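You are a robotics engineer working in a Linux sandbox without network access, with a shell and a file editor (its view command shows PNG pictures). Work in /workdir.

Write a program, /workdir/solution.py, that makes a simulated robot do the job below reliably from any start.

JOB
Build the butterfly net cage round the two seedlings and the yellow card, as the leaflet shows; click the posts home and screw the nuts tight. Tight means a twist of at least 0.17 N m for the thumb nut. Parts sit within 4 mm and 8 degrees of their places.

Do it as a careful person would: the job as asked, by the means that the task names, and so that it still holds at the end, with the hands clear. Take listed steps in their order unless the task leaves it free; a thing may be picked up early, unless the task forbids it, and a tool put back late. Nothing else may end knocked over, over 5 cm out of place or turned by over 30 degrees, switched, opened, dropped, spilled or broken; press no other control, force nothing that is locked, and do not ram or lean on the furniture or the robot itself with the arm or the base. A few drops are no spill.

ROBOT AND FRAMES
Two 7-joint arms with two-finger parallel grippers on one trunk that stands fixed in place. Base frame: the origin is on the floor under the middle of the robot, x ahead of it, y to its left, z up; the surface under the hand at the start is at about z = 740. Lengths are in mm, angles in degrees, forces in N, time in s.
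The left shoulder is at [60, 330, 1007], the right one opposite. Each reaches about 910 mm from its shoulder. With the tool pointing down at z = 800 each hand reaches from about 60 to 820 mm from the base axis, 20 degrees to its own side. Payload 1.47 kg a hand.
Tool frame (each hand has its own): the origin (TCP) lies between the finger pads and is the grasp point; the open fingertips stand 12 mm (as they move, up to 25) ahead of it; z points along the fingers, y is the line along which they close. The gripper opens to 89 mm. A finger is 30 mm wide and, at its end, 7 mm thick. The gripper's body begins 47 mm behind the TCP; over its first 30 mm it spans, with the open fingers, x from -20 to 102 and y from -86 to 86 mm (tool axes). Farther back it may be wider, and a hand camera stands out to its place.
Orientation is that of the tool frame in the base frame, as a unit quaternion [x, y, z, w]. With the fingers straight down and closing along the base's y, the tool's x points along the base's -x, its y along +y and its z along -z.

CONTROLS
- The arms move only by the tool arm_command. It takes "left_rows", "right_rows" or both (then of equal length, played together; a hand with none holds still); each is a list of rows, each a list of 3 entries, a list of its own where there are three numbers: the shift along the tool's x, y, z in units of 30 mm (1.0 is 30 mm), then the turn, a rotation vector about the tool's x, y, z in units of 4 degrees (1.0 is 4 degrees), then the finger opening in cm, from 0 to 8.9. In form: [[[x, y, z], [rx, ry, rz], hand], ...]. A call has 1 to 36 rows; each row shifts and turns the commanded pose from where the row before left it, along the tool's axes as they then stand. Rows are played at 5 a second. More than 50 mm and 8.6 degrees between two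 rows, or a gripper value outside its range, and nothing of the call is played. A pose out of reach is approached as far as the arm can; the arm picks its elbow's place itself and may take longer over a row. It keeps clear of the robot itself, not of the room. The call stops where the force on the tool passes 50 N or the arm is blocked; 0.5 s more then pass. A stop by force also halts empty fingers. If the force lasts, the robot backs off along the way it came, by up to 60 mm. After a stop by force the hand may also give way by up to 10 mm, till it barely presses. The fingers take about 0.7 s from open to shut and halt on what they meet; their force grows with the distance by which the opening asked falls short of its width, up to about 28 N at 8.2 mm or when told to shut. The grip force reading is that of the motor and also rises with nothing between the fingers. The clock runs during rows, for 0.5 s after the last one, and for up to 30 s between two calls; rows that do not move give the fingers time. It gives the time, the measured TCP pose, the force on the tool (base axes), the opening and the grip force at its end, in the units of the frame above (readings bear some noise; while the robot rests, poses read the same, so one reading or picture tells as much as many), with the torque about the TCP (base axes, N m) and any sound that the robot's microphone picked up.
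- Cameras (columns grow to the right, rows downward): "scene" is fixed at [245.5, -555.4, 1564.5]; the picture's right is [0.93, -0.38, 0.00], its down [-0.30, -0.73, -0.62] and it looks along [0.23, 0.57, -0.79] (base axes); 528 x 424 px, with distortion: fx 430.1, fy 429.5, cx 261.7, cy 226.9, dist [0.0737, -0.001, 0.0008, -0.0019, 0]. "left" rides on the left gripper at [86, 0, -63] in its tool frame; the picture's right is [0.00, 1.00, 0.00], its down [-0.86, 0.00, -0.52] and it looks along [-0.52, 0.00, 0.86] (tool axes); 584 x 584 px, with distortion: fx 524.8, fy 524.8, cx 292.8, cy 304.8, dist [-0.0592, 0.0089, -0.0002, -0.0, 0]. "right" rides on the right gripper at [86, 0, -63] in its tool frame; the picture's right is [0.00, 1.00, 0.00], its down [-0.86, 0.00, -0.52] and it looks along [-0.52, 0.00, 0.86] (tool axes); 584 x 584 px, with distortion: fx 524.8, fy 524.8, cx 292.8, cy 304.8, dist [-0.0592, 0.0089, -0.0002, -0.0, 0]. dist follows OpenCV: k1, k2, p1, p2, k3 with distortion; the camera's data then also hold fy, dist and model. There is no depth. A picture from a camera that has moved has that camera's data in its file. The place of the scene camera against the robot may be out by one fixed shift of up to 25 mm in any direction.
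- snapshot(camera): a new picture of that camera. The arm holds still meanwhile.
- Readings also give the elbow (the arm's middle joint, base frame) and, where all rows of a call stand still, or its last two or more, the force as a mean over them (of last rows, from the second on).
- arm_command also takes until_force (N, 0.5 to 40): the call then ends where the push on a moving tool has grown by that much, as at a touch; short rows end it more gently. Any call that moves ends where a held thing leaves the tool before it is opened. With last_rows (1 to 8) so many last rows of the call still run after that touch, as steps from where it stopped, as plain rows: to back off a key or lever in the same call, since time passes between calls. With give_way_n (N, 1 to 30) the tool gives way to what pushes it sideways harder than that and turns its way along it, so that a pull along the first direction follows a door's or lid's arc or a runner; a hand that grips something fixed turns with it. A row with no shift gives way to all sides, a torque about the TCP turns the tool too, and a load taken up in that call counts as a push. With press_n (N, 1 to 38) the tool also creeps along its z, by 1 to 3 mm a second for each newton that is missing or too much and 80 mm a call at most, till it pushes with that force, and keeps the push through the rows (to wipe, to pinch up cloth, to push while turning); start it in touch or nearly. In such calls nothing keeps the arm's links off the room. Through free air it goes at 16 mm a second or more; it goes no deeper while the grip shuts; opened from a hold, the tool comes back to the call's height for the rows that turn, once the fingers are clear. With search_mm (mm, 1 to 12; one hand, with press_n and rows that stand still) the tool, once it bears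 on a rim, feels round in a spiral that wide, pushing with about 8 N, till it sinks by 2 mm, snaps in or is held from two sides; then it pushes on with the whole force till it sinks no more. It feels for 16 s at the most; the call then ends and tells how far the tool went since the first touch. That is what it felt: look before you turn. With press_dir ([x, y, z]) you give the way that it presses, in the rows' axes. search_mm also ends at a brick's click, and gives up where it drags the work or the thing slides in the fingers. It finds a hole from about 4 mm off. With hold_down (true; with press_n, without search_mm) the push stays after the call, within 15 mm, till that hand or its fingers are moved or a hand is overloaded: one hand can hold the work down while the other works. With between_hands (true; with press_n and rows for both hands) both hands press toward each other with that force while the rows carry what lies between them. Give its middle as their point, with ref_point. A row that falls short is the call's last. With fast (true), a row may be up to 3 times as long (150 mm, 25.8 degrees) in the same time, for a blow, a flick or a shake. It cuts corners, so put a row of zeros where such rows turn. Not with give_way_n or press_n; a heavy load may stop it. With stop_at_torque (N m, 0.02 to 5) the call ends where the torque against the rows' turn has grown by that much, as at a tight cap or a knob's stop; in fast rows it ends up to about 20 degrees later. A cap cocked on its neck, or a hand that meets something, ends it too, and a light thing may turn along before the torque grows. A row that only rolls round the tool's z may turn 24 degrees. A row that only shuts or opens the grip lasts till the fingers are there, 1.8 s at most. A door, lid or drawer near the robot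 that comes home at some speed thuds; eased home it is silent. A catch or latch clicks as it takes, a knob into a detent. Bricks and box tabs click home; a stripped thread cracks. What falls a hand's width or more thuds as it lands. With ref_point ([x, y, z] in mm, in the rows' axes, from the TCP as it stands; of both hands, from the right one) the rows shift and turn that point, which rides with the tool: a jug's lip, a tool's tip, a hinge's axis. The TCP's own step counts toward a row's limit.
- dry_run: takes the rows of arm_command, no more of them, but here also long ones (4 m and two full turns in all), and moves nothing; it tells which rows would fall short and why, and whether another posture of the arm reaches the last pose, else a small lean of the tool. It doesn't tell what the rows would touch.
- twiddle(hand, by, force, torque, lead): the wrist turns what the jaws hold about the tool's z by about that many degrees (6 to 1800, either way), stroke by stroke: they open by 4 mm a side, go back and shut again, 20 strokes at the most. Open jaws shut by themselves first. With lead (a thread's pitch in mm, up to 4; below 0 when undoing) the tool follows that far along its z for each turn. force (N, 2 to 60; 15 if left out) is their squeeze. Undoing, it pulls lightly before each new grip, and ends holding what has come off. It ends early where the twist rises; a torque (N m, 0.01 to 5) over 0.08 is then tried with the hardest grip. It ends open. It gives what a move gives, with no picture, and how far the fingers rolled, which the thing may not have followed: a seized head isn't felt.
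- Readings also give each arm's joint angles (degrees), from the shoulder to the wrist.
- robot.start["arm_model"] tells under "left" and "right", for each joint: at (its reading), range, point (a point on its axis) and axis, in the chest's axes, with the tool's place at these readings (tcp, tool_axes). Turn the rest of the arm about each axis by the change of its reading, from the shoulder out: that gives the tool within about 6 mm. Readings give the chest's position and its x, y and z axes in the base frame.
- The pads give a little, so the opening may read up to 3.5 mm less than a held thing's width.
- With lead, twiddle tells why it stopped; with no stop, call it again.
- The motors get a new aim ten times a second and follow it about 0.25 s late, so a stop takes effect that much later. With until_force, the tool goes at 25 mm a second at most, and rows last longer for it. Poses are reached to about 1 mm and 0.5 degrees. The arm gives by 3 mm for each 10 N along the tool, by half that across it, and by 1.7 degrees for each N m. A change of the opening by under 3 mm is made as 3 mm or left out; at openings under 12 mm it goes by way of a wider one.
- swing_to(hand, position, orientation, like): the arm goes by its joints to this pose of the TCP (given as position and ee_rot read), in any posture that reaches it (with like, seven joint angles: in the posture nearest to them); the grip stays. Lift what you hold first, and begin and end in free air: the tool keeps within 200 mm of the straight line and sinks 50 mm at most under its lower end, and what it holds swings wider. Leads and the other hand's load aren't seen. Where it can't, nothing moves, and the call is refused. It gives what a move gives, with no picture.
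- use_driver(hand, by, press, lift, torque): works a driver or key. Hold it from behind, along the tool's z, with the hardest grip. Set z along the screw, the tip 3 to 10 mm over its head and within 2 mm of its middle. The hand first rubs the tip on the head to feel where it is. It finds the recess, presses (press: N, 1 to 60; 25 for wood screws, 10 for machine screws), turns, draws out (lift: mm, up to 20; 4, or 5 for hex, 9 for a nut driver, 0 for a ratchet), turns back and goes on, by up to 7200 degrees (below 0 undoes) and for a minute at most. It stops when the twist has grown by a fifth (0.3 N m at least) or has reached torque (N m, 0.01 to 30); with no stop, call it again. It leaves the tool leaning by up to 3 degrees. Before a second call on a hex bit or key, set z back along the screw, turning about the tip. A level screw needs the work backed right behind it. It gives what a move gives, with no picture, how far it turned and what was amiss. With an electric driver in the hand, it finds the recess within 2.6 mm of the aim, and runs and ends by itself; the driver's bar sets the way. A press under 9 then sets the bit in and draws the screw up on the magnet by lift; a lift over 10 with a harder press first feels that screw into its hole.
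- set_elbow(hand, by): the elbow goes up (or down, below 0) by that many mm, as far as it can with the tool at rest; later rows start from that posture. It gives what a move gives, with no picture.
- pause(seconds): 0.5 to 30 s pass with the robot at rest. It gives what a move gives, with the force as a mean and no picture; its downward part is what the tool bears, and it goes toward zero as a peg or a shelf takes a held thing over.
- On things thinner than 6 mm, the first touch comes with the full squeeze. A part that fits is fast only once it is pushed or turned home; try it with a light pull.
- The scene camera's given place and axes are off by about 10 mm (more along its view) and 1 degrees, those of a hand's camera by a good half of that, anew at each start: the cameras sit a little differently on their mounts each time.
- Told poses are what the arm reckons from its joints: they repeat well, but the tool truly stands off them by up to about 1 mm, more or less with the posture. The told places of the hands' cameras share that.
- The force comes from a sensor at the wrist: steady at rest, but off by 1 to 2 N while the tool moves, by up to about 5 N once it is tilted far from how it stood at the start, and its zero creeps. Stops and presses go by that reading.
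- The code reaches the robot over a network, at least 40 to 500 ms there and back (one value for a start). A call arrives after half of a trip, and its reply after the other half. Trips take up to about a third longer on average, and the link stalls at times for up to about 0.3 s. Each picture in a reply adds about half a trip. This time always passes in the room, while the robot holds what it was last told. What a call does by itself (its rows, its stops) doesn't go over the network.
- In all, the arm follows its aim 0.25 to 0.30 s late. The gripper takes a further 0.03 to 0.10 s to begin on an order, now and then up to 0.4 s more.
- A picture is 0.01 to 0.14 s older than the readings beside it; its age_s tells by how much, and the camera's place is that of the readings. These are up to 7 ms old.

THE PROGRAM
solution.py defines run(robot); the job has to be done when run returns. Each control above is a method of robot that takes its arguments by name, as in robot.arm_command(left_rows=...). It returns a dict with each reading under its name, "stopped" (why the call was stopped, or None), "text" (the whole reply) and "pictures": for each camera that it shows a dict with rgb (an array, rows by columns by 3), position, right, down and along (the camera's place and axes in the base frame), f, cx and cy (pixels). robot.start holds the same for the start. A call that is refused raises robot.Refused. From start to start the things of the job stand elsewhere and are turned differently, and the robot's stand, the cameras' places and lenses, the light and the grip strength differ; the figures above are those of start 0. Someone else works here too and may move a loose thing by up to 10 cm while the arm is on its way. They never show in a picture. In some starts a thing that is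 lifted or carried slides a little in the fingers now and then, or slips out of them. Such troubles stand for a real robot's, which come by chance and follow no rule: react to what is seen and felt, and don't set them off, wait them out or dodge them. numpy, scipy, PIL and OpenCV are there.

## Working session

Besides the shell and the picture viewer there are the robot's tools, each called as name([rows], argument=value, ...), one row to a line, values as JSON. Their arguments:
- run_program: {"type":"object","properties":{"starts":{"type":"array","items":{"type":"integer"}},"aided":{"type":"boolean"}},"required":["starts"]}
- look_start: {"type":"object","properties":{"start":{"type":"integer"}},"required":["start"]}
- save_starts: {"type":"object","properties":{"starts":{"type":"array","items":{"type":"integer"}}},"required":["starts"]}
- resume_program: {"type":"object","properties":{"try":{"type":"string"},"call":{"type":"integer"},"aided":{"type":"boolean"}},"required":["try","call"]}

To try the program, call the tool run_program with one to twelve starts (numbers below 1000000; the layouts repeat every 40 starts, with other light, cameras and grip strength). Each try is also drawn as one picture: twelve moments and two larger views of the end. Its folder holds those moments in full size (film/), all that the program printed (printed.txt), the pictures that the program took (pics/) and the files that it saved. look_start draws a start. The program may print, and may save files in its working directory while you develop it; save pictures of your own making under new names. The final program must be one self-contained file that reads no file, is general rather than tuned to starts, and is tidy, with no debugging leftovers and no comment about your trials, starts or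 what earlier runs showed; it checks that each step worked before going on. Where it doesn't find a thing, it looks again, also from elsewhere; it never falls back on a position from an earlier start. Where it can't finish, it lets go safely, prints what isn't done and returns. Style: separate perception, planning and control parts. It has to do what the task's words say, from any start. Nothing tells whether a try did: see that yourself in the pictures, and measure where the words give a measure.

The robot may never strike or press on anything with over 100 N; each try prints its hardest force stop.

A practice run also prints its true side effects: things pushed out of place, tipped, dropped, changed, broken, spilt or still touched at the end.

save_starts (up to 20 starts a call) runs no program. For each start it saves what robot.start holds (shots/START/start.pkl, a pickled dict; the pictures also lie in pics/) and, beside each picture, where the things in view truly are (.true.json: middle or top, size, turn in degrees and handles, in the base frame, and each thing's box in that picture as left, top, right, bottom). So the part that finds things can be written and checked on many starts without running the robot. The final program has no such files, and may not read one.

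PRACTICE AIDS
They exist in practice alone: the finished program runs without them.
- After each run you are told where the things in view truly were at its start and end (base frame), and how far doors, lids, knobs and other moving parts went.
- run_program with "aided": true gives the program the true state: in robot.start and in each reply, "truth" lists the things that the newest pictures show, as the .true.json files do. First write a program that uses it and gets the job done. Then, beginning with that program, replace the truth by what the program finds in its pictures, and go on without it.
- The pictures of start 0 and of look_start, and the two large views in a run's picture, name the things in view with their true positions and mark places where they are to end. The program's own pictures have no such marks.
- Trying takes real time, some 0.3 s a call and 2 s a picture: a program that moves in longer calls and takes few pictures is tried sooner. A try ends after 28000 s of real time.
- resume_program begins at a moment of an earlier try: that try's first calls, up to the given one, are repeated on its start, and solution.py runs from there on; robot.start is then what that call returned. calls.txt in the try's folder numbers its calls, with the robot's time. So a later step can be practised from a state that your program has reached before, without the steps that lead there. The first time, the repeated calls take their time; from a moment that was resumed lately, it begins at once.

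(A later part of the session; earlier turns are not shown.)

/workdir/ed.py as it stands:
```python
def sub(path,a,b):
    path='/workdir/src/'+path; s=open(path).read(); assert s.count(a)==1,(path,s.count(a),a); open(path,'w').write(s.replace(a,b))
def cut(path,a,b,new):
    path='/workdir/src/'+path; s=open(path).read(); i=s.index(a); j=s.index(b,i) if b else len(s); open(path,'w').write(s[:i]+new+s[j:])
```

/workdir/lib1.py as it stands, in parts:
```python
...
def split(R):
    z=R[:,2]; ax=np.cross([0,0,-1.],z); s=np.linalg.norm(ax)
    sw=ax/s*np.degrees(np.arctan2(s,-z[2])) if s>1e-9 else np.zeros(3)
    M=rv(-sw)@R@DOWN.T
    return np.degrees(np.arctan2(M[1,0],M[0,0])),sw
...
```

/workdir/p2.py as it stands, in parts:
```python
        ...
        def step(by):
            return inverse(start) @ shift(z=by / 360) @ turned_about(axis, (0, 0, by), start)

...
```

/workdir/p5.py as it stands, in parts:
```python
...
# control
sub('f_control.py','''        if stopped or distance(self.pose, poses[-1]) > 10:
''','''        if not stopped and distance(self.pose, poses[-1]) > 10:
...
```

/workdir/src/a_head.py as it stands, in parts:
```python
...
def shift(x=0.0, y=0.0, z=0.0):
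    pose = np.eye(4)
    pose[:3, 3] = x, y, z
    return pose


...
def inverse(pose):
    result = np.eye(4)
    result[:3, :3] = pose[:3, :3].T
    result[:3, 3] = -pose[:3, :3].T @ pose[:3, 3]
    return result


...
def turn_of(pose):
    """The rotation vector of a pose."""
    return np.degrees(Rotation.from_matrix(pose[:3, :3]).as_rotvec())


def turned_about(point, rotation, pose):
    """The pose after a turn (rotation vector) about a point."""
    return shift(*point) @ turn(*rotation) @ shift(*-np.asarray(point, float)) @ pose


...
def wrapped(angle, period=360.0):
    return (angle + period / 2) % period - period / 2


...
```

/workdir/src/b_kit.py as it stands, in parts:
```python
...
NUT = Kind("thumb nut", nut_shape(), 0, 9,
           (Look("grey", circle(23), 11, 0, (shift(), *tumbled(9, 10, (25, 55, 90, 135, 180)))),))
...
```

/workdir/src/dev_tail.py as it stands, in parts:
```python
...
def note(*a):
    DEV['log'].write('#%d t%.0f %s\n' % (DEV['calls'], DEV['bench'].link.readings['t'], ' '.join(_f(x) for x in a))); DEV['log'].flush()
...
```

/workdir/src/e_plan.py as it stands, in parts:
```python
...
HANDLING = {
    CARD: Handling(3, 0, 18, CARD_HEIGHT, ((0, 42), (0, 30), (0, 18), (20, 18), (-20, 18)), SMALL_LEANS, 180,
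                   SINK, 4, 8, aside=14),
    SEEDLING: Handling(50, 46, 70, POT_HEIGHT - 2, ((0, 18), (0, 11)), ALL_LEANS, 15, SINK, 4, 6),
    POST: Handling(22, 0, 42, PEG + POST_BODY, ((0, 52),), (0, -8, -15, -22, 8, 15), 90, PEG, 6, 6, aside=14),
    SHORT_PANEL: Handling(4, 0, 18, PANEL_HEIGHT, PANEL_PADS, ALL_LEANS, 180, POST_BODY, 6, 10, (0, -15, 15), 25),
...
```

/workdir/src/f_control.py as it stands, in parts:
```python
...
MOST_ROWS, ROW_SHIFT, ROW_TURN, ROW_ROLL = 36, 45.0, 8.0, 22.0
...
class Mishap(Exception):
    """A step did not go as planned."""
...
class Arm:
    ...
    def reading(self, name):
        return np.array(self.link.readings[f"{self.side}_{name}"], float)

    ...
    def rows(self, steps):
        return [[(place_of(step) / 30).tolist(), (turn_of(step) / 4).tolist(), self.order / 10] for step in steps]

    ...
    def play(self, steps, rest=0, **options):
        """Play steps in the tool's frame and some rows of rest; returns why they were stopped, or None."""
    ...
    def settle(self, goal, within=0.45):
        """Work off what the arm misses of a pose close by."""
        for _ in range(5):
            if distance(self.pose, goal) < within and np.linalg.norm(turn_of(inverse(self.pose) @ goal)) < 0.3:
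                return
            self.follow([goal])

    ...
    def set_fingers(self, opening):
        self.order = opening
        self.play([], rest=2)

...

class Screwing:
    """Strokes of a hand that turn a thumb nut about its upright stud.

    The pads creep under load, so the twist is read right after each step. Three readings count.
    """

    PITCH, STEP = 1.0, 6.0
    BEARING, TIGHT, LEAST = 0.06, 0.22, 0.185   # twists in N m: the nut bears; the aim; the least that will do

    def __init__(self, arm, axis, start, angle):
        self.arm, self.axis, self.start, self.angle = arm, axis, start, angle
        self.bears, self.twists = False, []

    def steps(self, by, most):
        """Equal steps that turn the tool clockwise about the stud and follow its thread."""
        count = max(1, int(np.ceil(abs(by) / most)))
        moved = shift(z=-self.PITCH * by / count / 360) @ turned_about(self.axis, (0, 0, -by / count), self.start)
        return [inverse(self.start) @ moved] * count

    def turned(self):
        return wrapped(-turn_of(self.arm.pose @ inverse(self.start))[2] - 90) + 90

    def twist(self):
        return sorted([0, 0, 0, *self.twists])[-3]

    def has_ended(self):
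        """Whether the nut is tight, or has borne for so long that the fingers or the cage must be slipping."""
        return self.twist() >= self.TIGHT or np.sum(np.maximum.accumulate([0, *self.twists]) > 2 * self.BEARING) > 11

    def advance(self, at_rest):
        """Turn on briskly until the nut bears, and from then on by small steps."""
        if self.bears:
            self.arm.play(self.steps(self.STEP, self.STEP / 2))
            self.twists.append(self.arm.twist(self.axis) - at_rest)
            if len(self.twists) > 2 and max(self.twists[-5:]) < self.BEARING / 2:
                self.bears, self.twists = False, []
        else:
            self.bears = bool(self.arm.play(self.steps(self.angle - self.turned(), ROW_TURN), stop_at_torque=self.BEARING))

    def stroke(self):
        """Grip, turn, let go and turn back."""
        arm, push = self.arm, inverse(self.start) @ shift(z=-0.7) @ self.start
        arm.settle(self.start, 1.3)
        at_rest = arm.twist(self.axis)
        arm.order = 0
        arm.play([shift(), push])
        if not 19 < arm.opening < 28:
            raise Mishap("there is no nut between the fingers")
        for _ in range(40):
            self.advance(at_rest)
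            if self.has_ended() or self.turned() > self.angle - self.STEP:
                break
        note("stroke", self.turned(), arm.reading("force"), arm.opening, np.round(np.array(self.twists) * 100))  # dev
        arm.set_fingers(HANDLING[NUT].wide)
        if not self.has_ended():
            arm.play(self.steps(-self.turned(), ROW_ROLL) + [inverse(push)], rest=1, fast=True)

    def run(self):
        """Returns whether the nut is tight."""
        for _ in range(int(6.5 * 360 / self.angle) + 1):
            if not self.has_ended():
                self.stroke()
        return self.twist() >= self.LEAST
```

```bash
cd /workdir; python3 - <<'E'
from ed import *
cut('f_control.py','class Screwing:',None,'''class Screwing:
    """Strokes of a hand that turn a thumb nut about its upright stud.

    The pads creep under load, so the twist is read right after each step. Three readings count.
    """

    PITCH, STEP = 1.0, 6.0
    BEARING, TIGHT, LEAST = 0.06, 0.23, 0.195   # twists in N m: the nut bears; the aim; the least that will do

    def __init__(self, arm, axis, start, angle):
        self.arm, self.axis, self.start, self.angle = arm, axis, start, angle
        self.bears, self.twists = False, []
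        self.zero = None                    # what the sensor reads without a load, by the angle turned

    def steps(self, by, most):
        """Equal steps that turn the tool clockwise about the stud and follow its thread."""
        count = max(1, int(np.ceil(abs(by) / most)))
        moved = shift(z=-self.PITCH * by / count / 360) @ turned_about(self.axis, (0, 0, -by / count), self.start)
        return [inverse(self.start) @ moved] * count

    def turned(self):
        return wrapped(-turn_of(self.arm.pose @ inverse(self.start))[2] - 90) + 90

    def turn_back(self, *then):
        self.arm.play([*self.steps(-self.turned(), ROW_ROLL), *then], rest=1, fast=True)

    def gauge(self):
        """Make a stroke with open fingers, since the sensor's zero changes with the arm's posture."""
        self.arm.settle(self.start, 1.3)
        readings = []
        for _ in range(12):
            self.arm.play(self.steps(self.angle / 12, self.STEP / 2))
            readings.append((self.turned(), self.arm.twist(self.axis)))
        self.zero = np.poly1d(np.polyfit(*zip(*readings), 2))
        note("gauged", np.round(100 * np.array(readings)[:, 1]))  # dev
        self.turn_back()

    def twist(self):
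        return sorted([0, 0, 0, *self.twists])[-3]

    def has_ended(self):
        """Whether the nut is tight, or has borne for so long that the fingers or the cage must be slipping."""
        return self.twist() >= self.TIGHT or sum(twist > 2 * self.BEARING for twist in self.twists) > 11

    def advance(self):
        """Turn on briskly until the nut bears, and from then on by small steps."""
        if self.bears:
            self.arm.play(self.steps(self.STEP, self.STEP / 2))
            self.twists.append(self.arm.twist(self.axis) - self.zero(self.turned()))
            if len(self.twists) > 2 and np.mean(self.twists[-5:]) < self.BEARING / 2:
                self.bears, self.twists = False, []
        else:
            brisk = self.steps(self.angle - self.turned(), ROW_TURN)
            self.bears = bool(self.arm.play(brisk, stop_at_torque=self.BEARING))

    def stroke(self):
        """Grip, turn, let go and turn back."""
        arm, push = self.arm, inverse(self.start) @ shift(z=-0.7) @ self.start
        arm.settle(self.start, 1.3)
        at_rest = arm.twist(self.axis) - self.zero(0)  # dev
        arm.order = 0
        arm.play([shift(), push])
        if not 19 < arm.opening < 28:
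            raise Mishap("there is no nut between the fingers")
        for _ in range(40):
            self.advance()
            if self.has_ended() or self.turned() > self.angle - self.STEP:
                break
        note("stroke", self.turned(), round(100 * at_rest), arm.reading("force"), arm.opening, np.round(np.array(self.twists) * 100))  # dev
        arm.set_fingers(HANDLING[NUT].wide)
        note("   open", round(100 * (arm.twist(self.axis) - self.zero(self.turned())))) if self.has_ended() else 0  # dev
        if not self.has_ended():
            self.turn_back(inverse(push))

    def run(self):
        """Returns whether the nut is tight."""
        self.gauge()
        for _ in range(int(6.5 * 360 / self.angle) + 1):
            if not self.has_ended():
                self.stroke()
        return self.twist() >= self.LEAST
''')
E
for s in 240 241 242 243 247 248 249; do echo == $s; grep -B4 -A3 -E "force on the tool|passed 50|force stop|over 50| 50 N" runs/049_start$s/log.txt | cut -c1-190 | head -14; done; grep -h "reply" runs/049_start243/log.txt | sed 's/.*stopped//' | sed 's/row [0-9]*//' | sort | uniq -c
```

```text
== 240
#248 t308 gripped 21.90 [ 0.2  0.2 -0.5] [ 0.1 -0.4 -0.4] [ 43.  51.  30.  69. -26.  66. -16.]
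#253 t315 held [1.00 0.87/25] [0.  2.2 0.2] [ 1.4 -0.  -0. ] 21.90
#253 t315 cage [0.78 0.60/98] [-0.6  0.  -0.3] 0.00
#261 t326 lowered 1.43 [-0.6  0.1  0. ] [-0.2 -0.6  1.4]
#262 t331    reply arm_command snap stopped in row 20 (left hand): the force on the tool changed by as much as was asked; the commanded pose now lies on the row's line, as far along as the t
#262 t331 pushed -3.97 [-2.9  1.5  1.8] 1
#270 t339 cage [0.81 0.70/222] [ 1.1  0.  -0. ] -0.37
#270 t339 seated corner post [1.00 0.88/37] [-0.   0.4 -0.7] [ 0.5 -0.1  0.3]
--
#292 t368 cage [0.78 0.56/95] [ 0.6 -0.3  0.4] 0.02
#297 t376 lowered 10.64 [-0.2 -0.4  0. ] [ 0.2  0.1 10.6]
#298 t380    reply arm_command None stopped in row 2 (right hand): it sank and bears again, or is held from two sides; the commanded pose is now the measured one
#298 t380 searched 0.94 [0.6 0.7 0.9]
#299 t384    reply arm_command snap stopped in row 19 (right hand): the force on the tool changed by as much as was asked; the commanded pose now lies on the row's line, as far along as the 
== 241
#256 t325 gripped 22.00 [ 0.3 -0.7 -0.7] [ 0.2  0.3 -0.3] [  8.  55.  54.  78. -45.  70. -24.]
#261 t333 held [0.98 0.87/25] [-0.   0.3  0.2] [0.4 0.  0. ] 22.00
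#261 t333 cage [0.79 0.41/91] [-0.4  0.8 -0.3] 0.06
#269 t345 lowered 1.05 [-0.9 -1.4 -0.1] [-0.  -0.   1.1]
#270 t350    reply arm_command snap stopped in row 23 (left hand): the force on the tool changed by as much as was asked; the commanded pose now lies on the row's line, as far along as the t
#270 t350 pushed -3.85 [-3.8 -0.7  2.2] 1
#278 t359 cage [0.78 0.58/156] [ 1.5  0.5 -0. ] -0.51
#278 t359 seated corner post [0.88 0.77/36] [-0.   0.2 -0.6] [ 0.2 -0.   0.6]
--
#297 t378 gripped 22.00 [-0.5 -0.8 -0.2] [ 0.1 -0.4 -0.2] [  5.  34.  41. 104. -46.  45.  71.]
#302 t384 held [1.00 0.82/15] [0.  1.  0.1] [0.7 0.  0. ] 22.00
#302 t384 cage [0.89 0.69/107] [ 0.1 -0.5 -0.3] 0.02
#310 t396 lowered 2.02 [-0.3 -0.4  0.3] [-0.2 -0.3  2. ]
#311 t401    reply arm_command snap stopped in row 21 (left hand): the force on the tool changed by as much as was asked; the commanded pose now lies on the row's line, as far along as the t
== 242
#252 t337 gripped 21.90 [0.1 0.5 0.4] [0.1 0.3 0.2] [-11.  -2.  32. 143.   1.  39. -70.]
#257 t345 held [1.00 0.87/22] [ 0.1 -0.2 -0. ] [-0.3 -0.  -0. ] 21.90
#257 t345 cage [0.87 0.66/106] [-0.1 -0.1 -0.1] -0.01
#265 t357 lowered 1.21 [0.  0.5 0.6] [-0.   0.2  1.2]
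#266 t362    reply arm_command snap stopped in row 20 (right hand): the force on the tool changed by as much as was asked; the commanded pose now lies on the row's line, as far along as the 
#266 t362 pushed -4.49 [-3.4  0.7  3.4] 1
#274 t370 cage [0.89 0.84/207] [0.4 0.2 0.3] 0.19
#274 t370 seated corner post [1.00 0.88/38] [-0.1  0.3 -0.7] [0.5 0.1 0.5]
--
#295 t400 gripped 21.90 [0.1 0.2 0.2] [ 0.3 -1.  -0.2] [ 29.  60.  50.  67. -42.  64. -14.]
#300 t408 held [1.00 0.85/20] [0.1 1.3 0.1] [ 0.8 -0.1  0. ] 21.90
#300 t408 cage [0.81 0.54/107] [ 0.7  0.8 -0.5] 0.08
#303 t415 lowered 1.32 [-0.3  0.4  0.7] [-0.1 -0.7  1.3]
#304 t419    reply arm_command snap stopped in row 17 (left hand): the force on the tool changed by as much as was asked; the commanded pose now lies on the row's line, as far along as the t
== 243
#218 t347 gripped 22.00 [0.3 0.1 0.9] [-0.1  0.1  0.3] [ 16.  52.  42.  78. -27.  50. -32.]
#223 t356 held [1.00 0.75/12] [-0.   0.2  0. ] [0.1 0.  0. ] 22.00
#223 t356 cage [0.96 0.81/102] [0.6 0.7 0.5] -0.03
#226 t364 lowered 1.61 [-1.1  1.6  5.2] [ 0.1 -0.3  1.6]
#227 t369    reply arm_command snap stopped in row 18 (left hand): the force on the tool changed by as much as was asked; the commanded pose now lies on the row's line, as far along as the t
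#227 t369 pushed 0.41 [-0.6  1.   1.3] 1
#235 t378 cage [0.86 0.71/159] [ 0.7 -0.2  0.1] 0.04
#235 t378 seated corner post [0.90 0.78/34] [ 0.1  0.1 -0.3] [ 0.1 -0.1 -0.1]
--
#248 t398 gripped 22.00 [0.1 0.7 0.6] [ 0.1 -0.1 -0.5] [ 18.  47.  36.  80. -28.  63. -32.]
#253 t407 held [0.97 0.84/22] [-0.1  0.3  0. ] [0.4 0.  0. ] 22.00
#253 t407 cage [0.76 0.34/79] [-0.5 -0.1 -0.1] 0.05
#261 t422 lowered 1.22 [0.1 0.8 1.2] [-0.1 -0.5  1.2]
#262 t428    reply arm_command snap stopped in row 23 (left hand): the force on the tool changed by as much as was asked; the commanded pose now lies on the row's line, as far along as the t
== 247
#317 t502 gripped 22.10 [ 0.3 -0.1  0.6] [-0.2 -0.1  0.2] [-19. -13.   1. 155.   0.  38.  72.]
#322 t510 held [1.00 0.87/24] [-0.3 -0.   0.1] [ 0.1  0.2 -0. ] 22.10
#322 t510 cage [0.87 0.69/105] [-0.4  0.1 -0.1] -0.09
#330 t524 lowered 1.61 [ 0.  -0.2  0.9] [ 0.2 -0.2  1.6]
#331 t528    reply arm_command snap stopped in row 19 (right hand): the force on the tool changed by as much as was asked; the commanded pose now lies on the row's line, as far along as the 
#331 t528 pushed -4.69 [-1.5 -0.6  1.8] 1
#339 t537 cage [0.85 0.80/224] [ 0.6 -0.2  0.2] 0.37
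#339 t537 seated corner post [1.00 0.89/48] [-0.   0.3 -1.5] [0.4 0.  0.2]
--
#358 t569 gripped 22.10 [-0.1  0.3 -0.5] [-0.2 -0.3 -0.1] [ 34.  52.  42.  74. -35.  67. -11.]
#363 t577 held [1.00 0.86/22] [0.  2.4 0.1] [ 1.5 -0.  -0. ] 22.10
#363 t577 cage [0.84 0.60/82] [0.8 1.  0.2] -0.05
#371 t591 lowered 1.04 [0.8 0.  0.8] [-0.1 -0.5  1. ]
#372 t595    reply arm_command snap stopped in row 16 (left hand): the force on the tool changed by as much as was asked; the commanded pose now lies on the row's line, as far along as the t
== 248
#214 t294 gripped 22.00 [-0.1 -0.3 -0.1] [ 0.1  0.  -0.5] [ 35.  42.  38.  88. -29.  60.  -9.]
#219 t300 held [1.00 0.86/23] [0.2 1.3 0.2] [ 0.9 -0.1  0. ] 22.00
#219 t300 cage [0.94 0.82/150] [0.2 0.1 0.2] 0.09
#227 t313 lowered 0.66 [-1.   1.2  4.9] [ 0.2 -0.   0.7]
#228 t317    reply arm_command snap stopped in row 16 (left hand): the force on the tool changed by as much as was asked; the commanded pose now lies on the row's line, as far along as the t
#228 t317 pushed -4.34 [-1.5  0.8  1.8] 1
#236 t326 cage [0.98 0.94/275] [ 0.6 -0.5 -0.1] -0.15
#236 t326 seated corner post [1.00 0.89/55] [ 0.2 -0.1 -0.9] [-0.1 -0.3  0.2]
--
#254 t346 gripped 22.00 [-0.1  0.   0.3] [-0.5  0.5  0.1] [ 27.  30.  38. 106. -23.  52. -13.]
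#259 t354 held [1.00 0.87/29] [  0.    0.9 -16.1] [ 0.1 -0.   0. ] 22.00
#259 t354 cage [0.85 0.56/97] [-0.8 -0.5 -0.1] 0.14
#267 t366 lowered 1.78 [ 0.  -0.3  0.7] [ 0.3 -0.3  1.8]
#268 t373    reply arm_command snap stopped in row 26 (left hand): the force on the tool changed by as much as was asked; the commanded pose now lies on the row's line, as far along as the t
== 249
#342 t555 gripped 22.10 [-0.7 -0.3  0. ] [ 0.1 -0.1  0.2] [ -0.   2.  28. 139.  -2.  39. -62.]
#347 t564 held [0.96 0.79/23] [-0.2  0.2 -0. ] [0.  0.1 0. ] 22.10
#347 t564 cage [0.82 0.67/95] [-0.3 -0.7  0.2] -0.10
#355 t578 lowered 1.50 [-1.   0.   0.2] [-0.2  0.1  1.5]
#356 t584    reply arm_command snap stopped in row 21 (right hand): the force on the tool changed by as much as was asked; the commanded pose now lies on the row's line, as far along as the 
#356 t584 pushed -4.00 [-3.1 -1.4  0.7] 1
#364 t593 cage [0.85 0.76/229] [ 1.5  0.5 -0.3] 0.33
#364 t593 seated corner post [1.00 0.88/38] [ 0.1  0.3 -0.4] [ 0.4 -0.2 -0.3]
--
#383 t626 gripped 22.10 [ 0.1  0.3 -0.2] [-0.1 -0.1 -0.3] [ 32.  49.  35.  76. -28.  64. -20.]
#388 t634 held [1.00 0.87/23] [0.4 2.5 0.2] [ 1.6 -0.2  0. ] 22.10
#388 t634 cage [0.80 0.50/77] [-0.8 -0.1  0.5] -0.01
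#396 t649 lowered 1.13 [-0.4  0.5  0.5] [-0.3  0.   1.1]
#397 t654    reply arm_command snap stopped in row 21 (left hand): the force on the tool changed by as much as was asked; the commanded pose now lies on the row's line, as far along as the t
      2  in  (left hand): it sank and bears again, or is held from two sides; the commanded pose is now the measured one
      4  in  (left hand): the force on the tool changed by as much as was asked; the commanded pose now lies on the row's line, as far along as the tool got
      1  in  (left hand): the force on the tool passed its limit at 73 N (the readings are from after the stop); the commanded pose is now the measured one
      5  in  (left hand): the torque grew by the amount asked; the commanded pose is now the measured one
      1  in  (right hand): the torque grew by the amount asked; the commanded pose is now the measured one
```

```bash
cd /workdir; grep -B12 -A22 "does not click" runs/049_start243/log.txt | cut -c1-170; for s in 247 250 251; do echo == $s; grep -B5 -A9 "MISHAP" runs/049_start$s/log.txt | cut -c1-170; done; echo == 240;  grep -B5 -A14 "MISHAP" runs/049_start240/log.txt | cut -c1-170
```

```text
#308 t498 seated corner post [1.00 0.89/48] [ 0.2  0.1 -0.7] [ 0.1 -0.4  0. ]
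#309 t498 take corner post left 0.90 [ 528.7 -240.6  835.8] 90.96 [-15.   -0.3   0. ]
#314 t505 examined corner post [1.00 0.87/34] [ 0.3 -1.6  0. ] [ 0.   0.  -1.1]
#326 t521 gripped 22.00 [-0.3  0.4  0.8] [ 0.  -0.6  0.4] [ 30.  62.  36.  56. -24.  59. -33.]
#331 t532 held [1.00 0.75/12] [0.  0.6 0. ] [ 0.3  0.  -0. ] 22.00
#331 t532 cage [0.66 0.41/83] [ 0.2  2.8 -0.3] -0.04
#339 t546 lowered 12.64 [-0.2  1.3  0.6] [ 0.1 -0.5 12.6]
#340 t555 searched -23.76 [ -3.4   0.7 -23.8]
#341 t561 pushed -49.86 [0.6 0.7 5.1] 0
#342 t563    reply arm_command None stopped in row 8 (left hand): the force on the tool passed its limit at 73 N (the readings are from after the stop); the commanded pos
#342 t563 pressed -47.06 [1.5 1.2 2.8] 0
#343 t565 pushed -46.96 [-0.3  1.3  1.2] 0
#345 t568 MISHAP a post does not click home
#350 t578 held [0.14 0.19/1] [0.  0.6 0. ] [ 0.4  0.  -0. ] 22.00
#355 t590 lowered -3.39 [-0.3  0.3  0.3] [-0.1 -0.4 -3.4]
#360 t604 take corner post left 1.00 [ 528.9 -245.3  836.8] 89.83 [-22.    0.1   0. ]
#366 t617 examined corner post [0.11 0.11/3] [3.9 1.5 0. ] [-0.  -0.  -0.4]
#376 t631 examined twice corner post [0.18 0.12/15] [2.5 2.4 0. ] 0.00
#398 t667 looked round [ 528.9 -235.3  769. ] 4 [0.88 0.83/307]
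#398 t667 found corner post [ 540.1 -281.1  760.6] 90
#398 t667 MOVED a corner post is not where it was
#399 t667 take corner post right 1.90 [ 524.  -297.8  777.4] -133.88 [ 37.6 -36.2   0. ] 75 7 0.00 22 0.01
#409 t694 examined twice corner post [0.91 0.78/161] [-0.1 -0.4 -0.1] 90.16
#419 t710 gripped 22.00 [-0.5 -0.6  0.7] [-0.1 -0.  -0.2] [ -35.   19.   26.  140.  105.   35. -156.]
#425 t722 held [0.88 0.66/34] [-0.2  0.9  0.1] [ 0.5  0.  -0. ] 22.00
#428 t729 lowered 1.41 [-0.5 -0.8  1.2] [0.4 0.2 1.4]
#431 t738 take corner post left 1.30 [ 584.  -219.   835.8] 90.00 [-22.   0.   0.]
#436 t749 examined corner post [0.95 0.88/39] [ 1.5 -1.1  0. ] [-0.  -0.  -0.1]
#448 t766 gripped 22.00 [-0.2  0.1  1.2] [0.2 0.1 0.1] [ 41.  59.   3.  54.  18.  53. -57.]
#454 t780 held [1.00 0.73/13] [-0.2  0.7  0.2] [0.5 0.1 0. ] 22.00
#454 t780 cage [0.95 0.86/46] [ 2.5 -4.   0.3] -1.19
#462 t796 lowered 1.16 [-0.5  1.   1.1] [ 0.  -0.2  1.2]
#463 t800    reply arm_command snap stopped in row 14 (left hand): the force on the tool changed by as much as was asked; the commanded pose now lies on the row's line, a
#463 t800 pushed -5.74 [-1.3  4.1  2.5] 1
#471 t809 cage [0.82 0.74/302] [ 0.6  1.7 -0.7] -0.40
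== 247
#164 t236 cage [0.95 0.92/269] [ 0.2 -0.   0.2] 0.06
#164 t236 seated seedling [0.49 0.21/13] [-0.  -0.1  0.2] [ 0.1 -0.1 -0. ]
#166 t247 take seedling right -0.20 [398.1 189.3 799.4] -120.00 [ 0. -0.  0.]
#171 t257 examined seedling [0.91 0.77/38] [-0.6 -1.2  0. ] [0. 0. 0.]
#184 t276 gripped 45.60 [ 0.1 -0.4  0.4] [-0.2  0.1  0.5] [ 27.  47.  40.  88. -34.  57.  17.]
#184 t276 MISHAP the seedling is not in the fingers
#187 t286 take seedling right -0.20 [397.5 188.1 799.4] -135.00 [ 0. -0.  0.]
#193 t301 examined seedling [0.08 0.08/3] [-1.  -0.8  0. ] [0. 0. 0.]
#203 t316 examined twice seedling [0.00 0.03/0] [10.  2.  0.] 0.00
#205 t329 swung right [-18.6 -34.   -1.  117.2  -0.7  96.6   0.6]
#225 t352 looked round [397.5 188.1 769.4] 4 None
#225 t352 found seedling [442.9 115.8 775.4] 0
#225 t352 MOVED a seedling is not where it was
#227 t363 take seedling right -0.20 [442.9 115.8 799.4] -135.00 [ 0. -0.  0.]
#232 t372 examined seedling [0.83 0.63/34] [-0.8 -1.6  0. ] [0. 0. 0.]
== 250
#777 t1158 stroke 89.54 [1.5 1.8 0.9] 23.20 [ 7.  9.  8. 13. 17. 21. 26. 27. 16. 35.]
#778 t1159 tight True 0.26
#781 t1175 take thumb nut right 0.20 [469.8  63.5 778.2] -144.00 [ 4.7 -6.5  0. ]
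#786 t1184 examined thumb nut [0.96 0.84/43] [-3.   0.5  0. ] [0. 0. 0.]
#802 t1206 gripped 0.00 [-0.1  0.9  0.1] [-0.4  0.  -0.2] [ 55.  30. -10. 114.   7.  30.   4.]
#802 t1206 MISHAP the thumb nut is not in the fingers
#805 t1215 take thumb nut right 0.20 [467.3  63.4 778.2] -126.00 [ 6.5 -4.7  0. ]
#811 t1234 examined thumb nut [0.19 0.20/8] [0.5 2.2 0. ] [0. 0. 0.]
#821 t1248 examined twice thumb nut [0.25 0.17/19] [-16.7  -2.2   1.9] 86.37
#843 t1279 looked round [468.9  65.5 760.1] 4 None
#843 t1279 found thumb nut [536.2   5.6 759.1] 0
#843 t1279 MOVED a thumb nut is not where it was
#844 t1279 take thumb nut left 0.60 [602.3 355.5 781. ] 180.00 [ -0. -22.   0.]
#849 t1295 examined thumb nut [0.95 0.84/41] [-1.3  0.8  0. ] [0. 0. 0.]
#861 t1310 gripped 24.80 [ 0.5 -0.1  0.9] [-0.2  0.4 -0.2] [-38.  28.  30. 127. -52.  11.  37.]
== 251
#1015 t1532 stroke 63.93 [-3.  -0.5  1. ] 23.60 [ 8. 11. 12. 19. 23. 24. 28.]
#1016 t1534 tight True 0.23
#1017 t1534 take thumb nut right 0.10 [521.5  77.9 776.9] -126.00 [ 6.5 -4.7  0. ]
#1024 t1549 examined thumb nut [0.98 0.89/44] [-1.4  0.6  0. ] [0. 0. 0.]
#1033 t1564 gripped 0.00 [0.2 0.8 0.3] [-0.1  0.4  0.1] [ 26.  38.  16. 100. -14.  36.  -4.]
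#1033 t1564 MISHAP the thumb nut is not in the fingers
#1036 t1573 take thumb nut left 0.20 [523.3 407.9 776.6] -166.98 [-0.9 -2.2  0. ]
#1047 t1598 examined twice thumb nut [0.97 0.92/87] [-0.9  0.1  0.5] 0.00
#1058 t1616 gripped 23.20 [-0.4 -0.3  0.8] [0.5 0.2 0.7] [ -9.  18.  -1. 128.   0.  33.   4.]
#1063 t1622 held [0.70 0.62/19] [-0.2  0.  -0. ] [ 0.  -0.4 -0. ] 23.20
#1063 t1622 cage [0.84 0.78/60] [-1.8 -0.2 -0.7] -0.03
#1066 t1628 lowered 4.96 [-0.7 -0.6  0.9] [ 0.  -0.2  5. ]
#1067 t1630 pressed 4.46 [-2.3  0.3  5.7]
#1075 t1638 cage [0.90 0.85/141] [-0.7  1.3  0.7] 0.34
#1075 t1638 seated thumb nut [1.00 0.94/45] [-0.6 -0.4  4.2] [-0.  -0.1  0. ]
== 240
#988 t1476 take thumb nut left -0.20 [393.7 392.2 776.8] -162.00 [ 0. -0.  0.]
#995 t1486 examined thumb nut [1.00 0.94/45] [0.4 0.1 0. ] [0. 0. 0.]
#1012 t1506 gripped 24.90 [-0.4  0.6 -0.5] [ 0.1 -0.4 -0.7] [ -6.  -1.  -5. 156.   1.  25.   7.]
#1015 t1511    reply arm_command None stopped in row 13 (left hand): the held thing left the tool; the commanded pose is now the measured one
#1015 t1511 short left [ 13.4  -5.2  11.7 140.4   1.6  44.9  -9.4] [  81.9  314.  1303.1] [448.1 -93.  927.3] 261.87
#1015 t1511 MISHAP the left arm did not get there: stopped in row 13 (left hand): the held thing left the tool; the commanded pose is now the measured one
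#1037 t1531 looked round [419.6 160.4 768.5] 4 None
#1037 t1531 found thumb nut [393.7 199.5 761.4] 89
#1039 t1538 take thumb nut right 3.00 [384.1 200.8 777.7] 172.18 [ -4.  -29.1   0. ] 9.50 6.50 0.00 25 89.99
#1050 t1585 examined twice thumb nut [0.88 0.78/73] [ 0.5 -0.6 -0.6] 89.88
#1060 t1603 gripped 23.10 [ 0.1  0.5 -0.2] [ 0.2  0.  -0.3] [ 31.  48.  40.  91. -55.  56. 103.]
#1065 t1610 held [0.59 0.41/15] [-0.6  0.   0.1] [ 0.   0.8 -0. ] 23.10
#1073 t1620 lowered 0.45 [ 0.3 -0.2  0.4] [ 0.2 -0.3  0.4]
#1077 t1650 swung right [-18.9 -33.8  -0.9 117.2  -0.5  96.6   0.1]
#1078 t1650 take thumb nut left 2.40 [343.5 157.4 777.5] 90.00 [38.  0. -0.] 9.50 6.50 0.00 25 0.01
#1088 t1664 examined twice thumb nut [0.92 0.87/75] [-0.9 -0.3  1.1] 89.82
#1100 t1683 gripped 23.10 [ 1.   0.8 -1. ] [-0.1  0.2  0.2] [ 16.  19.  30. 133. -36.  67. -16.]
#1106 t1694 held [0.56 0.44/18] [ 0.8  0.1 -0.2] [-0.   0.2  0. ] 23.10
#1109 t1698 lowered 5.54 [0.8 0.9 0.7] [ 0.1 -0.4  5.5]
#1111 t1699 take thumb nut left -0.20 [413.  180.  776.8] 162.00 [ 0.  0. -0.]
```

```bash
cd /workdir; grep -h -B3 "passed its limit" runs/049_start24[012789]/log.txt | cut -c1-150; cat > t53.py <<'E'
import glob,re,sys
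n=0;rows=[]
for f in sorted(glob.glob('runs/04[0-9]_start*/log.txt')+glob.glob('runs/03[5-9]_start*/log.txt')):
    L=[l for l in open(f) if 'reply' not in l and ' dry ' not in l]; kind=None
    for i,l in enumerate(L):
        if ' take ' in l: kind=l.split(' take ')[1][:11]
        if kind==sys.argv[1] and ' lowered ' in l and ' cage ' in L[i-1]:
            n+=1
            if i+1<len(L) and 'searched' in L[i+1]: rows.append((f[5:17],L[i-2].split(' held ')[-1].strip()[:48],L[i-1].split(' cage ')[1].strip()[:34],l.split(' lowered ')[1][:5],L[i+1].split('searched')[1].strip()))
print(n,len(rows))
for r in rows: print(*r,sep=' | ')
E
python3 t53.py "corner post"; cat src/d_nheld.py; grep -n -A22 "def post_shape" src/b_kit.py;  grep -n -A26 "def base_shape" src/b_kit.py
```

```text
#326 t416 held [1.00 0.86/24] [ 0.1  0.1 -2. ] [ 0.2 -0.  -0. ] 21.90
#326 t416 cage [0.96 0.93/152] [-0.2 -0.7 -1.2] -0.04
#334 t428 lowered 1.21 [-0.1  0.3  0.5] [0.2 0.3 1.2]
#335 t432    reply arm_command snap stopped in row 17 (right hand): the force on the tool passed its limit at 57 N (the readings are from after the st
--
#350 t448 lowered 10.69 [-0.5 -0.8 -0.4] [-0.6  0.4 10.7]
#351 t453    reply arm_command None stopped in row 2 (left hand): it sank and bears again, or is held from two sides; the commanded pose is now the me
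#351 t453 searched -3.11 [ 2.3 -2.1 -3.1]
#352 t456    reply arm_command snap stopped in row 11 (left hand): the force on the tool passed its limit at 50 N (the readings are from after the sto
--
#376 t507 held [1.00 0.87/22] [ 0.3  1.2 -0.1] [ 0.8 -0.1  0. ] 21.90
#376 t507 cage [0.97 0.94/133] [0.5 0.2 0.2] -0.00
#381 t516 lowered 0.86 [-0.3  0.5  5. ] [ 0.3 -0.6  0.9]
#382 t519    reply arm_command snap stopped in row 13 (right hand): the force on the tool passed its limit at 50 N (the readings are from after the st
--
#435 t687 held [1.00 0.87/23] [-1.5 -0.2 -0.2] [-0.1  1.  -0. ] 22.10
#435 t687 cage [0.97 0.93/143] [-0.4 -1.  -1.1] -0.03
#443 t701 lowered 1.50 [ 0.3 -0.6  0.8] [0.8 0.2 1.5]
#444 t705    reply arm_command snap stopped in row 16 (right hand): the force on the tool passed its limit at 57 N (the readings are from after the st
--
#343 t475 held [1.00 0.86/21] [-1.3 -0.   0.2] [ 0.   0.9 -0. ] 22.00
#343 t475 cage [0.97 0.95/140] [-0.7 -1.4  0.3] -0.01
#351 t489 lowered 0.41 [-0.2  0.1  0.7] [-0.7  0.5  0.4]
#352 t492    reply arm_command snap stopped in row 15 (right hand): the force on the tool passed its limit at 53 N (the readings are from after the st
--
#467 t757 held [1.00 0.87/23] [-1.2  0.3 -0.2] [0.1 0.8 0. ] 22.10
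#467 t757 cage [0.98 0.95/145] [-0.6 -1.4  0.4] -0.15
#475 t771 lowered 1.10 [-0.6 -0.3  0.7] [ 0.1 -0.2  1.1]
#476 t776    reply arm_command snap stopped in row 21 (right hand): the force on the tool passed its limit at 64 N (the readings are from after the st
193 23
036_start104 | [1.00 0.87/21] [-2.3 -0.2  0.1] [-0.1  1.5 -0. ] | [0.84 0.59/103] [-1.  -0.8  0.1] 0 | 9.95  | 1.05 [-0.3  1.5  1. ]
036_start106 | [0.91 0.77/17] [-0.1  0.3 -0.2] [0.4 0.1 0. ] 22 | [0.66 0.45/75] [-0.5  3.6 -0.2] 0. | 12.13 | 1.13 [-2.  -1.4  1.1]
036_start106 | [1.00 0.82/19] [ 0.2 -0.1 -0. ] [ 0.2 -0.1  0. ] | [0.82 0.55/93] [0.1 0.  0.4] 0.05 | 9.61  | 0.01 [-1.5 -0.5  0. ]
036_start108 | [1.00 0.87/22] [-0.2  0.2  0.1] [0.3 0.1 0. ] 22 | [0.82 0.51/82] [-0.4 -0.1  0.1] -0 | 10.77 | 1.67 [ 0.4 -1.3  1.7]
036_start132 | [1.00 0.86/22] [ 0.1  0.  -0.1] [ 0.1 -0.  -0. ] | [0.85 0.57/95] [ 0.   0.1 -0.1] -0 | 10.02 | -0.48 [ 0.6  1.7 -0.5]
036_start132 | [1.00 0.86/20] [-1.  -0.1  0.3] [-0.   0.8 -0. ] | [0.90 0.67/92] [-0.2  0.9  1. ] 0. | 9.53  | 0.43 [-5.2 10.5  0.4]
036_start132 | [1.00 0.86/24] [-2.2  0.  -0. ] [0.  1.4 0. ] 22 | [0.73 0.39/56] [-1.3  1.6  0.2] 0. | 10.41 | 0.51 [-1.3  1.8  0.5]
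041_start165 | [1.00 0.80/14] [-0.2  0.6 -0.1] [0.3 0.1 0. ] 22 | [0.80 0.61/88] [-0.2  2.1 -0.1] 0. | 11.45 | -18.35 [ -1.2   2.3 -18.3]
041_start173 | [1.00 0.87/26] [0.1 0.3 0. ] [ 0.3 -0.  -0. ] 22 | [0.86 0.75/111] [-0.6 -0.1  0.4] 0 | 10.01 | 0.71 [ 0.9 -0.4  0.7]
041_start177 | [1.00 0.86/24] [-0.1 -0.1  0.2] [-0.3  0.1 -0. ] | [0.93 0.80/104] [-0.1  0.5  0. ] 0 | 9.92  | 0.32 [-4.4 -0.5  0.3]
047_start202 | [0.98 0.87/24] [ 0.1 -0.9  0.1] [-0.8 -0.1 -0. ] | [0.88 0.73/107] [-0.3  0.2 -0. ] 0 | 10.38 | 0.98 [ 0.8 -0.4  1. ]
047_start206 | [1.00 0.86/21] [0.  1.5 0.2] [ 1. -0.  0.] 22.10 | [0.81 0.45/84] [-0.2 -0.2 -0.1] -0 | 10.37 | 0.97 [0.1 0.3 1. ]
047_start206 | [1.00 0.86/22] [-1.8 -0.1 -0.2] [-0.  1. -0.] 22 | [0.73 0.46/57] [-0.8  0.3  0.2] 0. | 10.69 | 1.29 [-0.1  0.4  1.3]
047_start215 | [0.96 0.84/24] [-0.1  0.1  0. ] [ 0.2  0.  -0. ] | [0.92 0.77/141] [ 1.1 -0.1 -0.1] 0 | 9.57  | 0.37 [-1.2  0.2  0.4]
047_start218 | [1.00 0.86/24] [-0.2  1.8 -0.1] [ 1.2  0.1 -0. ] | [0.97 0.92/140] [ 0.7  1.7 -0.1] - | 10.71 | 1.11 [0.2 0.3 1.1]
048_start220 | [1.00 0.87/23] [-0.1 -0.2 -0.1] [-0.   0.1 -0. ] | [0.91 0.74/129] [-0.1  0.  -0.1] - | 10.60 | 1.00 [ 0.6 -0.2  1. ]
049_start240 | [1.00 0.86/24] [-1.4 -0.  -3.4] [-0.   0.4 -0. ] | [0.78 0.56/95] [ 0.6 -0.3  0.4] 0. | 10.64 | 0.94 [0.6 0.7 0.9]
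049_start241 | [1.00 0.87/24] [-0.   1.9  0.2] [1.4 0.  0. ] 22 | [0.72 0.42/69] [-0.6  2.   0.1] 0. | 10.69 | -3.11 [ 2.3 -2.1 -3.1]
049_start243 | [1.00 0.75/12] [0.  0.6 0. ] [ 0.3  0.  -0. ] 22 | [0.66 0.41/83] [ 0.2  2.8 -0.3] -0 | 12.64 | -23.76 [ -3.4   0.7 -23.8]
049_start250 | [0.95 0.81/36] [ -0.   -2.9 -30.4] [-1.6  0.  -0 | [0.79 0.58/74] [-0.5 -0.8 -0.1] -0 | 6.43  | -3.77 [-4.5  1.6 -3.8]
049_start250 | [1.00 0.84/18] [ 1.5  0.1 -7.5] [ 0. -1. -0.] 21 | [0.95 0.90/128] [ 0.3 -0.4 -0.1] - | 7.24  | -4.66 [-0.1  1.2 -4.7]
049_start251 | [1.00 0.87/22] [ 0.7 -0.  -4.4] [-0.  -0.7 -0. ] | [0.95 0.85/94] [-0.7  1.1  0.2] 0. | 8.95  | 0.15 [1.  0.4 0.1]
049_start251 | [1.00 0.87/23] [-2.3 -0.   0.1] [-0.   1.4  0. ] | [0.92 0.88/145] [ 0.  -0.   0.1] - | 9.92  | -2.18 [ 0.4  0.3 -2.2]


def fit_held(kind, view, held, slack):
    """A part's pose in the tool's frame, and the fit. It may have swung, or slid down by up to slack."""
    shape, pads = kind.held_shape or kind.shape, view.tool @ shift(z=tip_depth(view.opening) - 10)
    pads = shift(*place_of(pads)) @ turn(z=heading(pads[:3, 1]) - 90)

    def fitted(pose, slide=3):
        spread = [0.7, 0.3, slide, 0.3, 1.5, 2 if kind is ROOF else 0.3]
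        fit = fit_shapes([(shape, pose)], [view], pads, spread, reaches=(10, 6, 4, 2))
        moved = fit.move @ pose @ inverse(view.tool @ held)
        doubt = min(0.012 * tilt_of(moved) ** 2, 0.25) + 0.012 * abs(turn_of(moved)[2]) + 0.006 * distance(moved @ pads, pads)
        return fit.score - doubt, inverse(view.tool) @ fit.move @ pose, fit

    results = [fitted(view.tool @ held, 1)]
    if results[0][2].score < 0.8:
        results += [fitted(shift(z=-slide) @ view.tool @ held) for slide in np.arange(3, slack + 2, 4)]
        swung = [pads @ turn(y=y, z=z) @ inverse(pads) @ view.tool @ held
                 for y in range(-18, 19, 3) for z in (range(-9, 10, 3) if kind is ROOF else [0])]
        slides = (grid(3, 0, slack / 2 + 2, 1.0) - slack / 2 * UP) @ pads[:3, :3].T
        results += [fitted(pose) for pose in likeliest(shape, [view], swung, slides, 4)]
    return max(results, key=lambda result: result[0] + 0.04 * (result is results[0]))[1:]


def fit_cage(view, scene, base, others=()):
    """Fit the base and its posts, or else the roof, near a guess; returns the base's pose and the fit."""
    cage = replace(scene, base=base).cage()
    firm = ([member for member in cage if member[0] is ROOF.shape]
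            or [member for member in cage if member[0] in (BASE.shape, POST.shape)])
    around = [member for member in cage if all(member is not other for other in firm)]
    reach = np.clip(2000 / (view.camera[2, 3] - firm[-1][1][2, 3]), 8, 18)
    fit = fit_shapes(firm, [view], base, [3, 3, 0.7, 0, 0, 1.5], [*around, *scene.around_cage(), *others],
                     np.geomspace(reach, 2, 5))
    return fit.move @ base, fit


def search_cage(view, scene, within, others=()):
    """The best fit of the cage within some mm of where it was."""
    kind, seat = next((entry for entry in scene.built if entry[0] is ROOF), (BASE, shift()))
    turned = [scene.base @ turn(z=by) @ seat for by in np.arange(-within / 4, within / 4 + 0.1, 1.5)]
    guesses = likeliest(kind.shape, [view], turned, grid(within, within, 0, 1.0 if within < 20 else 2.5), 3)
    results = [fit_cage(view, scene, guess @ inverse(seat), others) for guess in guesses]
    return max(results, key=lambda result: result[1].score)


def fit_seated(kind, seat, view, scene):
    """Fit a part that should sit at a seat; returns how far it is off, as a pose, and the fit."""
    pose = scene.base @ seat
    around = replace(scene, built=[entry for entry in scene.built if entry[1] is not seat]).things()
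    spread = [1, 1, 2, 1, 1, 2 * bool(kind.period)]
    plays = {NUT: [shift(z=4)], CARD: [turned_about(9 * UP, (by, 0, 0), shift()) for by in (-6, -3, 3, 6)]}
    fits = [(fit_shapes([(kind.shape, guess)], [view], guess, spread, around), guess)
            for guess in (pose @ play for play in [shift(), *plays.get(kind, [])])]
    fit, guess = max(fits, key=lambda entry: entry[0].score)
    return inverse(pose) @ fit.move @ guess, fit
161:def post_shape():
162-    shape = Shape(3.0).add_solid(oblong(13.6, 13.6), 0, PEG, "green", outline="sides bottom")
163-    shape.add_solid(oblong(11, 11), PEG, PEG + POST_BODY, "green")
164-    for x, y in oblong(13.8, 13.8):
165-        shape.add_solid(oblong(8.2, 8.2, x, y), PEG, PEG + POST_BODY, "green", outline=ALL_EDGES)
166-    return shape.add_solid(circle(6, sides=12), PEG + POST_BODY, PEG + POST_BODY + STUD, "dark")
167-
168-
169-def panel_shape(length):
170-    shape = Shape(4.0).add_solid(oblong(length, 4), 0, PANEL_HEIGHT - 8, "white")
171-    shape.add_solid(oblong(length, 4), PANEL_HEIGHT - 8, PANEL_HEIGHT, "white", oblong(length - 5, 4))
172-    return shape.add_strip(length - 5, 4, PANEL_HEIGHT, "white")
173-
174-
175-def held_panel_shape(length):
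176-    """A panel as the hand that holds it sees it: edge on, with the seams of its frame."""
177-    shape = Shape(4.0).add_solid(oblong(length, 4), 4, PANEL_HEIGHT - 8, "white", outline="sides")
178-    shape.add_solid(oblong(length, 4), PANEL_HEIGHT - 8, PANEL_HEIGHT, "white", oblong(length - 5, 4), "sides")
179-    shape.add_patch(oblong(length - 5, 4), PANEL_HEIGHT, "white").add_cross_edges(length, 4, 4, "white")
180-    for outward in (1, -1):
181-        shape.add_cross_edges(length - 22.2 + 0.4 * outward, 4, PANEL_HEIGHT, "dark", outward, lambda end: (UP, -UP))
182-    return shape
183-
125:def base_shape():
126-    """Origin in the middle of the top face, x along the long side. Parts have theirs at the foot."""
127-    shape = Shape(4.0).add_solid(oblong(230, 160), -BASE_HEIGHT, 0, "dark")
128-    top = level(oblong(230, 160), 0)
129-    for start, end in zip(top, np.roll(top, -1, 0)):
130-        side = unit(np.cross(end - start, UP))
131-        shape.add_edge(start, end, side, "dark", (UP, side), 0, trim=10)
132-        shape.add_edge(start, end, side, "light", (UP, 0.15 * UP - side), 0, trim=10)
133-    shape.spacing = 3.0
134-    for x, y in CORNERS:
135-        shape.add_patch(oblong(14.4, 14.4, x, y), 0, "dark")
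136-    for x in (-47, 47):
137-        shape.add_patch(circle(40.7, x, sides=36), 0, "dark")
138-    return shape.add_patch(oblong(3.9, 46), 0, "dark")
139-
140-
141-def card_shape(held=False):
142-    shape = Shape(3.0).add_solid(oblong(45, 3), 4.8, CARD_HEIGHT, "yellow", outline="sides")
143-    shape.add_solid(oblong(37, 3), 0, 4.8, "yellow", oblong(45, 3)).add_cross_edges(45, 3, 4.8, "yellow")
144-    if held:
145-        return shape.add_cross_edges(45, 3, CARD_HEIGHT, "white")
146-    return shape.add_strip(45, 3, CARD_HEIGHT, "bright")
147-
148-
149-def whole_card_shape():
150-    shape = Shape(3.0).add_solid(oblong(45, 3), 4.8, CARD_HEIGHT, "yellow", outline="sides top")
151-    return shape.add_solid(oblong(38, 3), 0, 4.8, "yellow", oblong(45, 3), "sides bottom")
```

```bash
cd /workdir; for k in "yellow card" "seedling" "net roof" "thumb nut"; do python3 t53.py "$(echo "$k" | cut -c1-11)" | cut -c1-170 | (head -1; tail -7); done; grep -h " take " runs/049_start240/log.txt | awk '{print $4,$5}' | sort | uniq -c; grep -h -c poked runs/049*/log.txt | tr '\n' ' '; sed -n 255,285p src/b_kit.py
```

```text
46 10
0 0
0 0
0 0
      4 corner post
      2 long panel
      1 roof left
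      1 seedling left
      1 seedling right
      2 short panel
      8 thumb nut
      1 yellow card
4 4 4 4 10 4 4 4 4 13 7 8             card_shape(held=True), whole_card_shape())
SEEDLING = Kind("seedling", seedling_shape(), 0, 26, (
    Look("clay", circle(52), POT_HEIGHT, 0, (shift(),), circle(44)),
    Look("clay", np.array([[23, 25], [-23, 17], [-23, -17], [23, -25]]), 22, 360,
         (shift(2, 0, 21) @ turn(y=80) @ shift(z=-26),))))
POST = Kind("corner post", post_shape(), 90, 62, (Look("green", oblong(22, 22), PEG + POST_BODY, 90, (shift(z=1),)),),
            block(oblong(25, 25), -1, 15), whole_shape=post_shape())
PANELS = SHORT_PANEL, LONG_PANEL = panel_kind("short panel", 108), panel_kind("long panel", 178)
SHEETS = (CARD, *PANELS)
ROOF = Kind("roof", roof_shape(), 180, 2, (Look("white", oblong(218, 148), 12, 180, (shift(z=8), shift()), oblong(165, 95)),),
            block(oblong(12, 174, 68), -8, 0).add_solid(oblong(12, 174, -68), -8, 0, "dark"), whole_shape=roof_shape())
NUT = Kind("thumb nut", nut_shape(), 0, 9,
           (Look("grey", circle(23), 11, 0, (shift(), *tumbled(9, 10, (25, 55, 90, 135, 180)))),))

LEAFLET = [                     # what goes where on the base, in the order of the leaflet's steps
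    (CARD, [shift(z=-SINK) @ turn(z=90)]),
    (SEEDLING, [shift(x, 0, -SINK) for x in (-47, 47)]),
    (POST, [shift(x, y, -PEG) for x, y in CORNERS]),
    (SHORT_PANEL, [shift(x) @ turn(z=90) for x in (-95, 95)]),
    (LONG_PANEL, [shift(0, y) for y in (-60, 60)]),
    (ROOF, [shift(z=POST_BODY)]),
    (NUT, [shift(x, y, POST_BODY + ROOF_PLATE) for x, y in CORNERS]),
]


def tip_depth(opening):
    """How far the fingertips stand ahead of the TCP."""
    return np.sqrt(55.0 ** 2 - (opening / 2 - 9) ** 2) - 29.6


@lru_cache(maxsize=None)
```

```bash
cd /workdir; sed -i "s/kind==sys.argv\[1\]/kind and kind.startswith(sys.argv[1])/" t53.py; sed -i "s/ and ' cage ' in L\[i-1\]:/ and (' cage ' in L[i-1] or ' held ' in L[i-1]):/; s/L\[i-1\].split(' cage ')\[1\]/L[i-1].split(' cage ')[-1]/" t53.py; for k in "yellow" "seedling" "roof" "thumb"; do python3 t53.py $k > /tmp/o.txt; head -1 /tmp/o.txt; tail -n +2 /tmp/o.txt | tail -10 | awk -F'|' '{print $1,"|",$3,"|",$4,"|",$5}' | cut -c1-120; done
```

```text
46 10
036_start104  |  [0.97 0.93/191] [-1.2 -0.9 -0.1] -  |  13.26  |  0.06 [-4.5  0.1  0.1]
036_start106  |  [0.97 0.93/210] [0.2 0.3 0.4] -0.0  |  12.20  |  -0.80 [-9.8  0.6 -0.8]
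036_start132  |  [0.97 0.94/201] [-0.8  1.5  0.8] 0  |  11.78  |  -1.12 [-0.8 -1.4 -1.1]
036_start133  |  [0.95 0.87/201] [-1.4 -0.7 -0.5] -  |  14.42  |  0.42 [-7.9 -3.8  0.4]
036_start150  |  [0.99 0.96/181] [-0.2 -0.7 -0. ] 0  |  12.46  |  -0.84 [-1.1 -1.9 -0.8]
040_start133  |  [0.95 0.88/205] [-1.3 -0.5 -0.3] -  |  12.98  |  -0.12 [-0.5 -2.4 -0.1]
041_start192  |  [0.92 0.88/179] [-1.1 -0.4  0.1] -  |  13.40  |  0.40 [-3.7  1.7  0.4]
047_start207  |  [1.00 0.98/188] [-0.2  0.9  0.4] 0  |  13.12  |  0.22 [ 0.6 -2.1  0.2]
047_start208  |  [0.98 0.94/190] [ 0.1 -0.   0.6] 0  |  12.40  |  -0.40 [-0.5 -1.9 -0.4]
047_start214  |  [0.97 0.93/214] [ 1.  -0.9  0.9] -  |  11.98  |  -0.72 [-8.5  0.5 -0.7]
118 3
048_start220  |  [0.73 0.63/90] [-0.6  0.2  0. ] 0.  |  16.02  |  9.92 [-2.5 -1.7  9.9]
048_start220  |  [0.73 0.58/81] [0.1 0.2 0. ] -0.03  |  12.38  |  7.98 [-2.  -4.8  8. ]
048_start222  |  [0.91 0.76/94] [ 0.5  1.  -0.4] -0  |  11.08  |  -2.12 [ 4.6  0.3 -2.1]
30 0
155 68
049_start245  |  [0.83 0.77/35] [1.6 1.2 0.2] -0.31  |  7.50   |  1.90 [-1.9 -0.4  1.9]
049_start246  |  [0.89 0.74/68] [1.2 0.5 0.5] 0.10  |  8.11   |  2.71 [  2.7 -10.1   2.7]
049_start247  |  [0.92 0.79/69] [-0.7 -1.4 -0.4] 0.  |  8.20   |  2.50 [-2.9 -7.9  2.5]
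049_start247  |  [0.87 0.74/68] [1.8 0.6 0.1] 0.31  |  9.20   |  2.60 [-0.4 -0.3  2.6]
049_start247  |  [0.90 0.68/55] [ 1.2  1.1 -0.1] -0  |  9.37   |  3.57 [-1.4  0.3  3.6]
049_start248  |  [0.69 0.53/64] [ 0.7 -0.7  0.4] -0  |  8.69   |  2.49 [-1.1  1.3  2.5]
049_start249  |  [0.87 0.66/59] [-0.1 -0.1  0. ] -0  |  9.09   |  2.19 [ 2.8 -4.1  2.2]
049_start249  |  [0.85 0.71/45] [ 1.1  0.8 -0.4] -0  |  9.84   |  4.14 [-1.3  0.1  4.1]
049_start250  |  [0.93 0.82/54] [0.2 0.1 0.1] 0.03  |  8.95   |  3.65 [-1.8 -0.6  3.7]
049_start251  |  [0.84 0.55/44] [-0.8 -0.3 -0.4] 0.  |  9.67   |  3.47 [-1.7  0.1  3.5]
```

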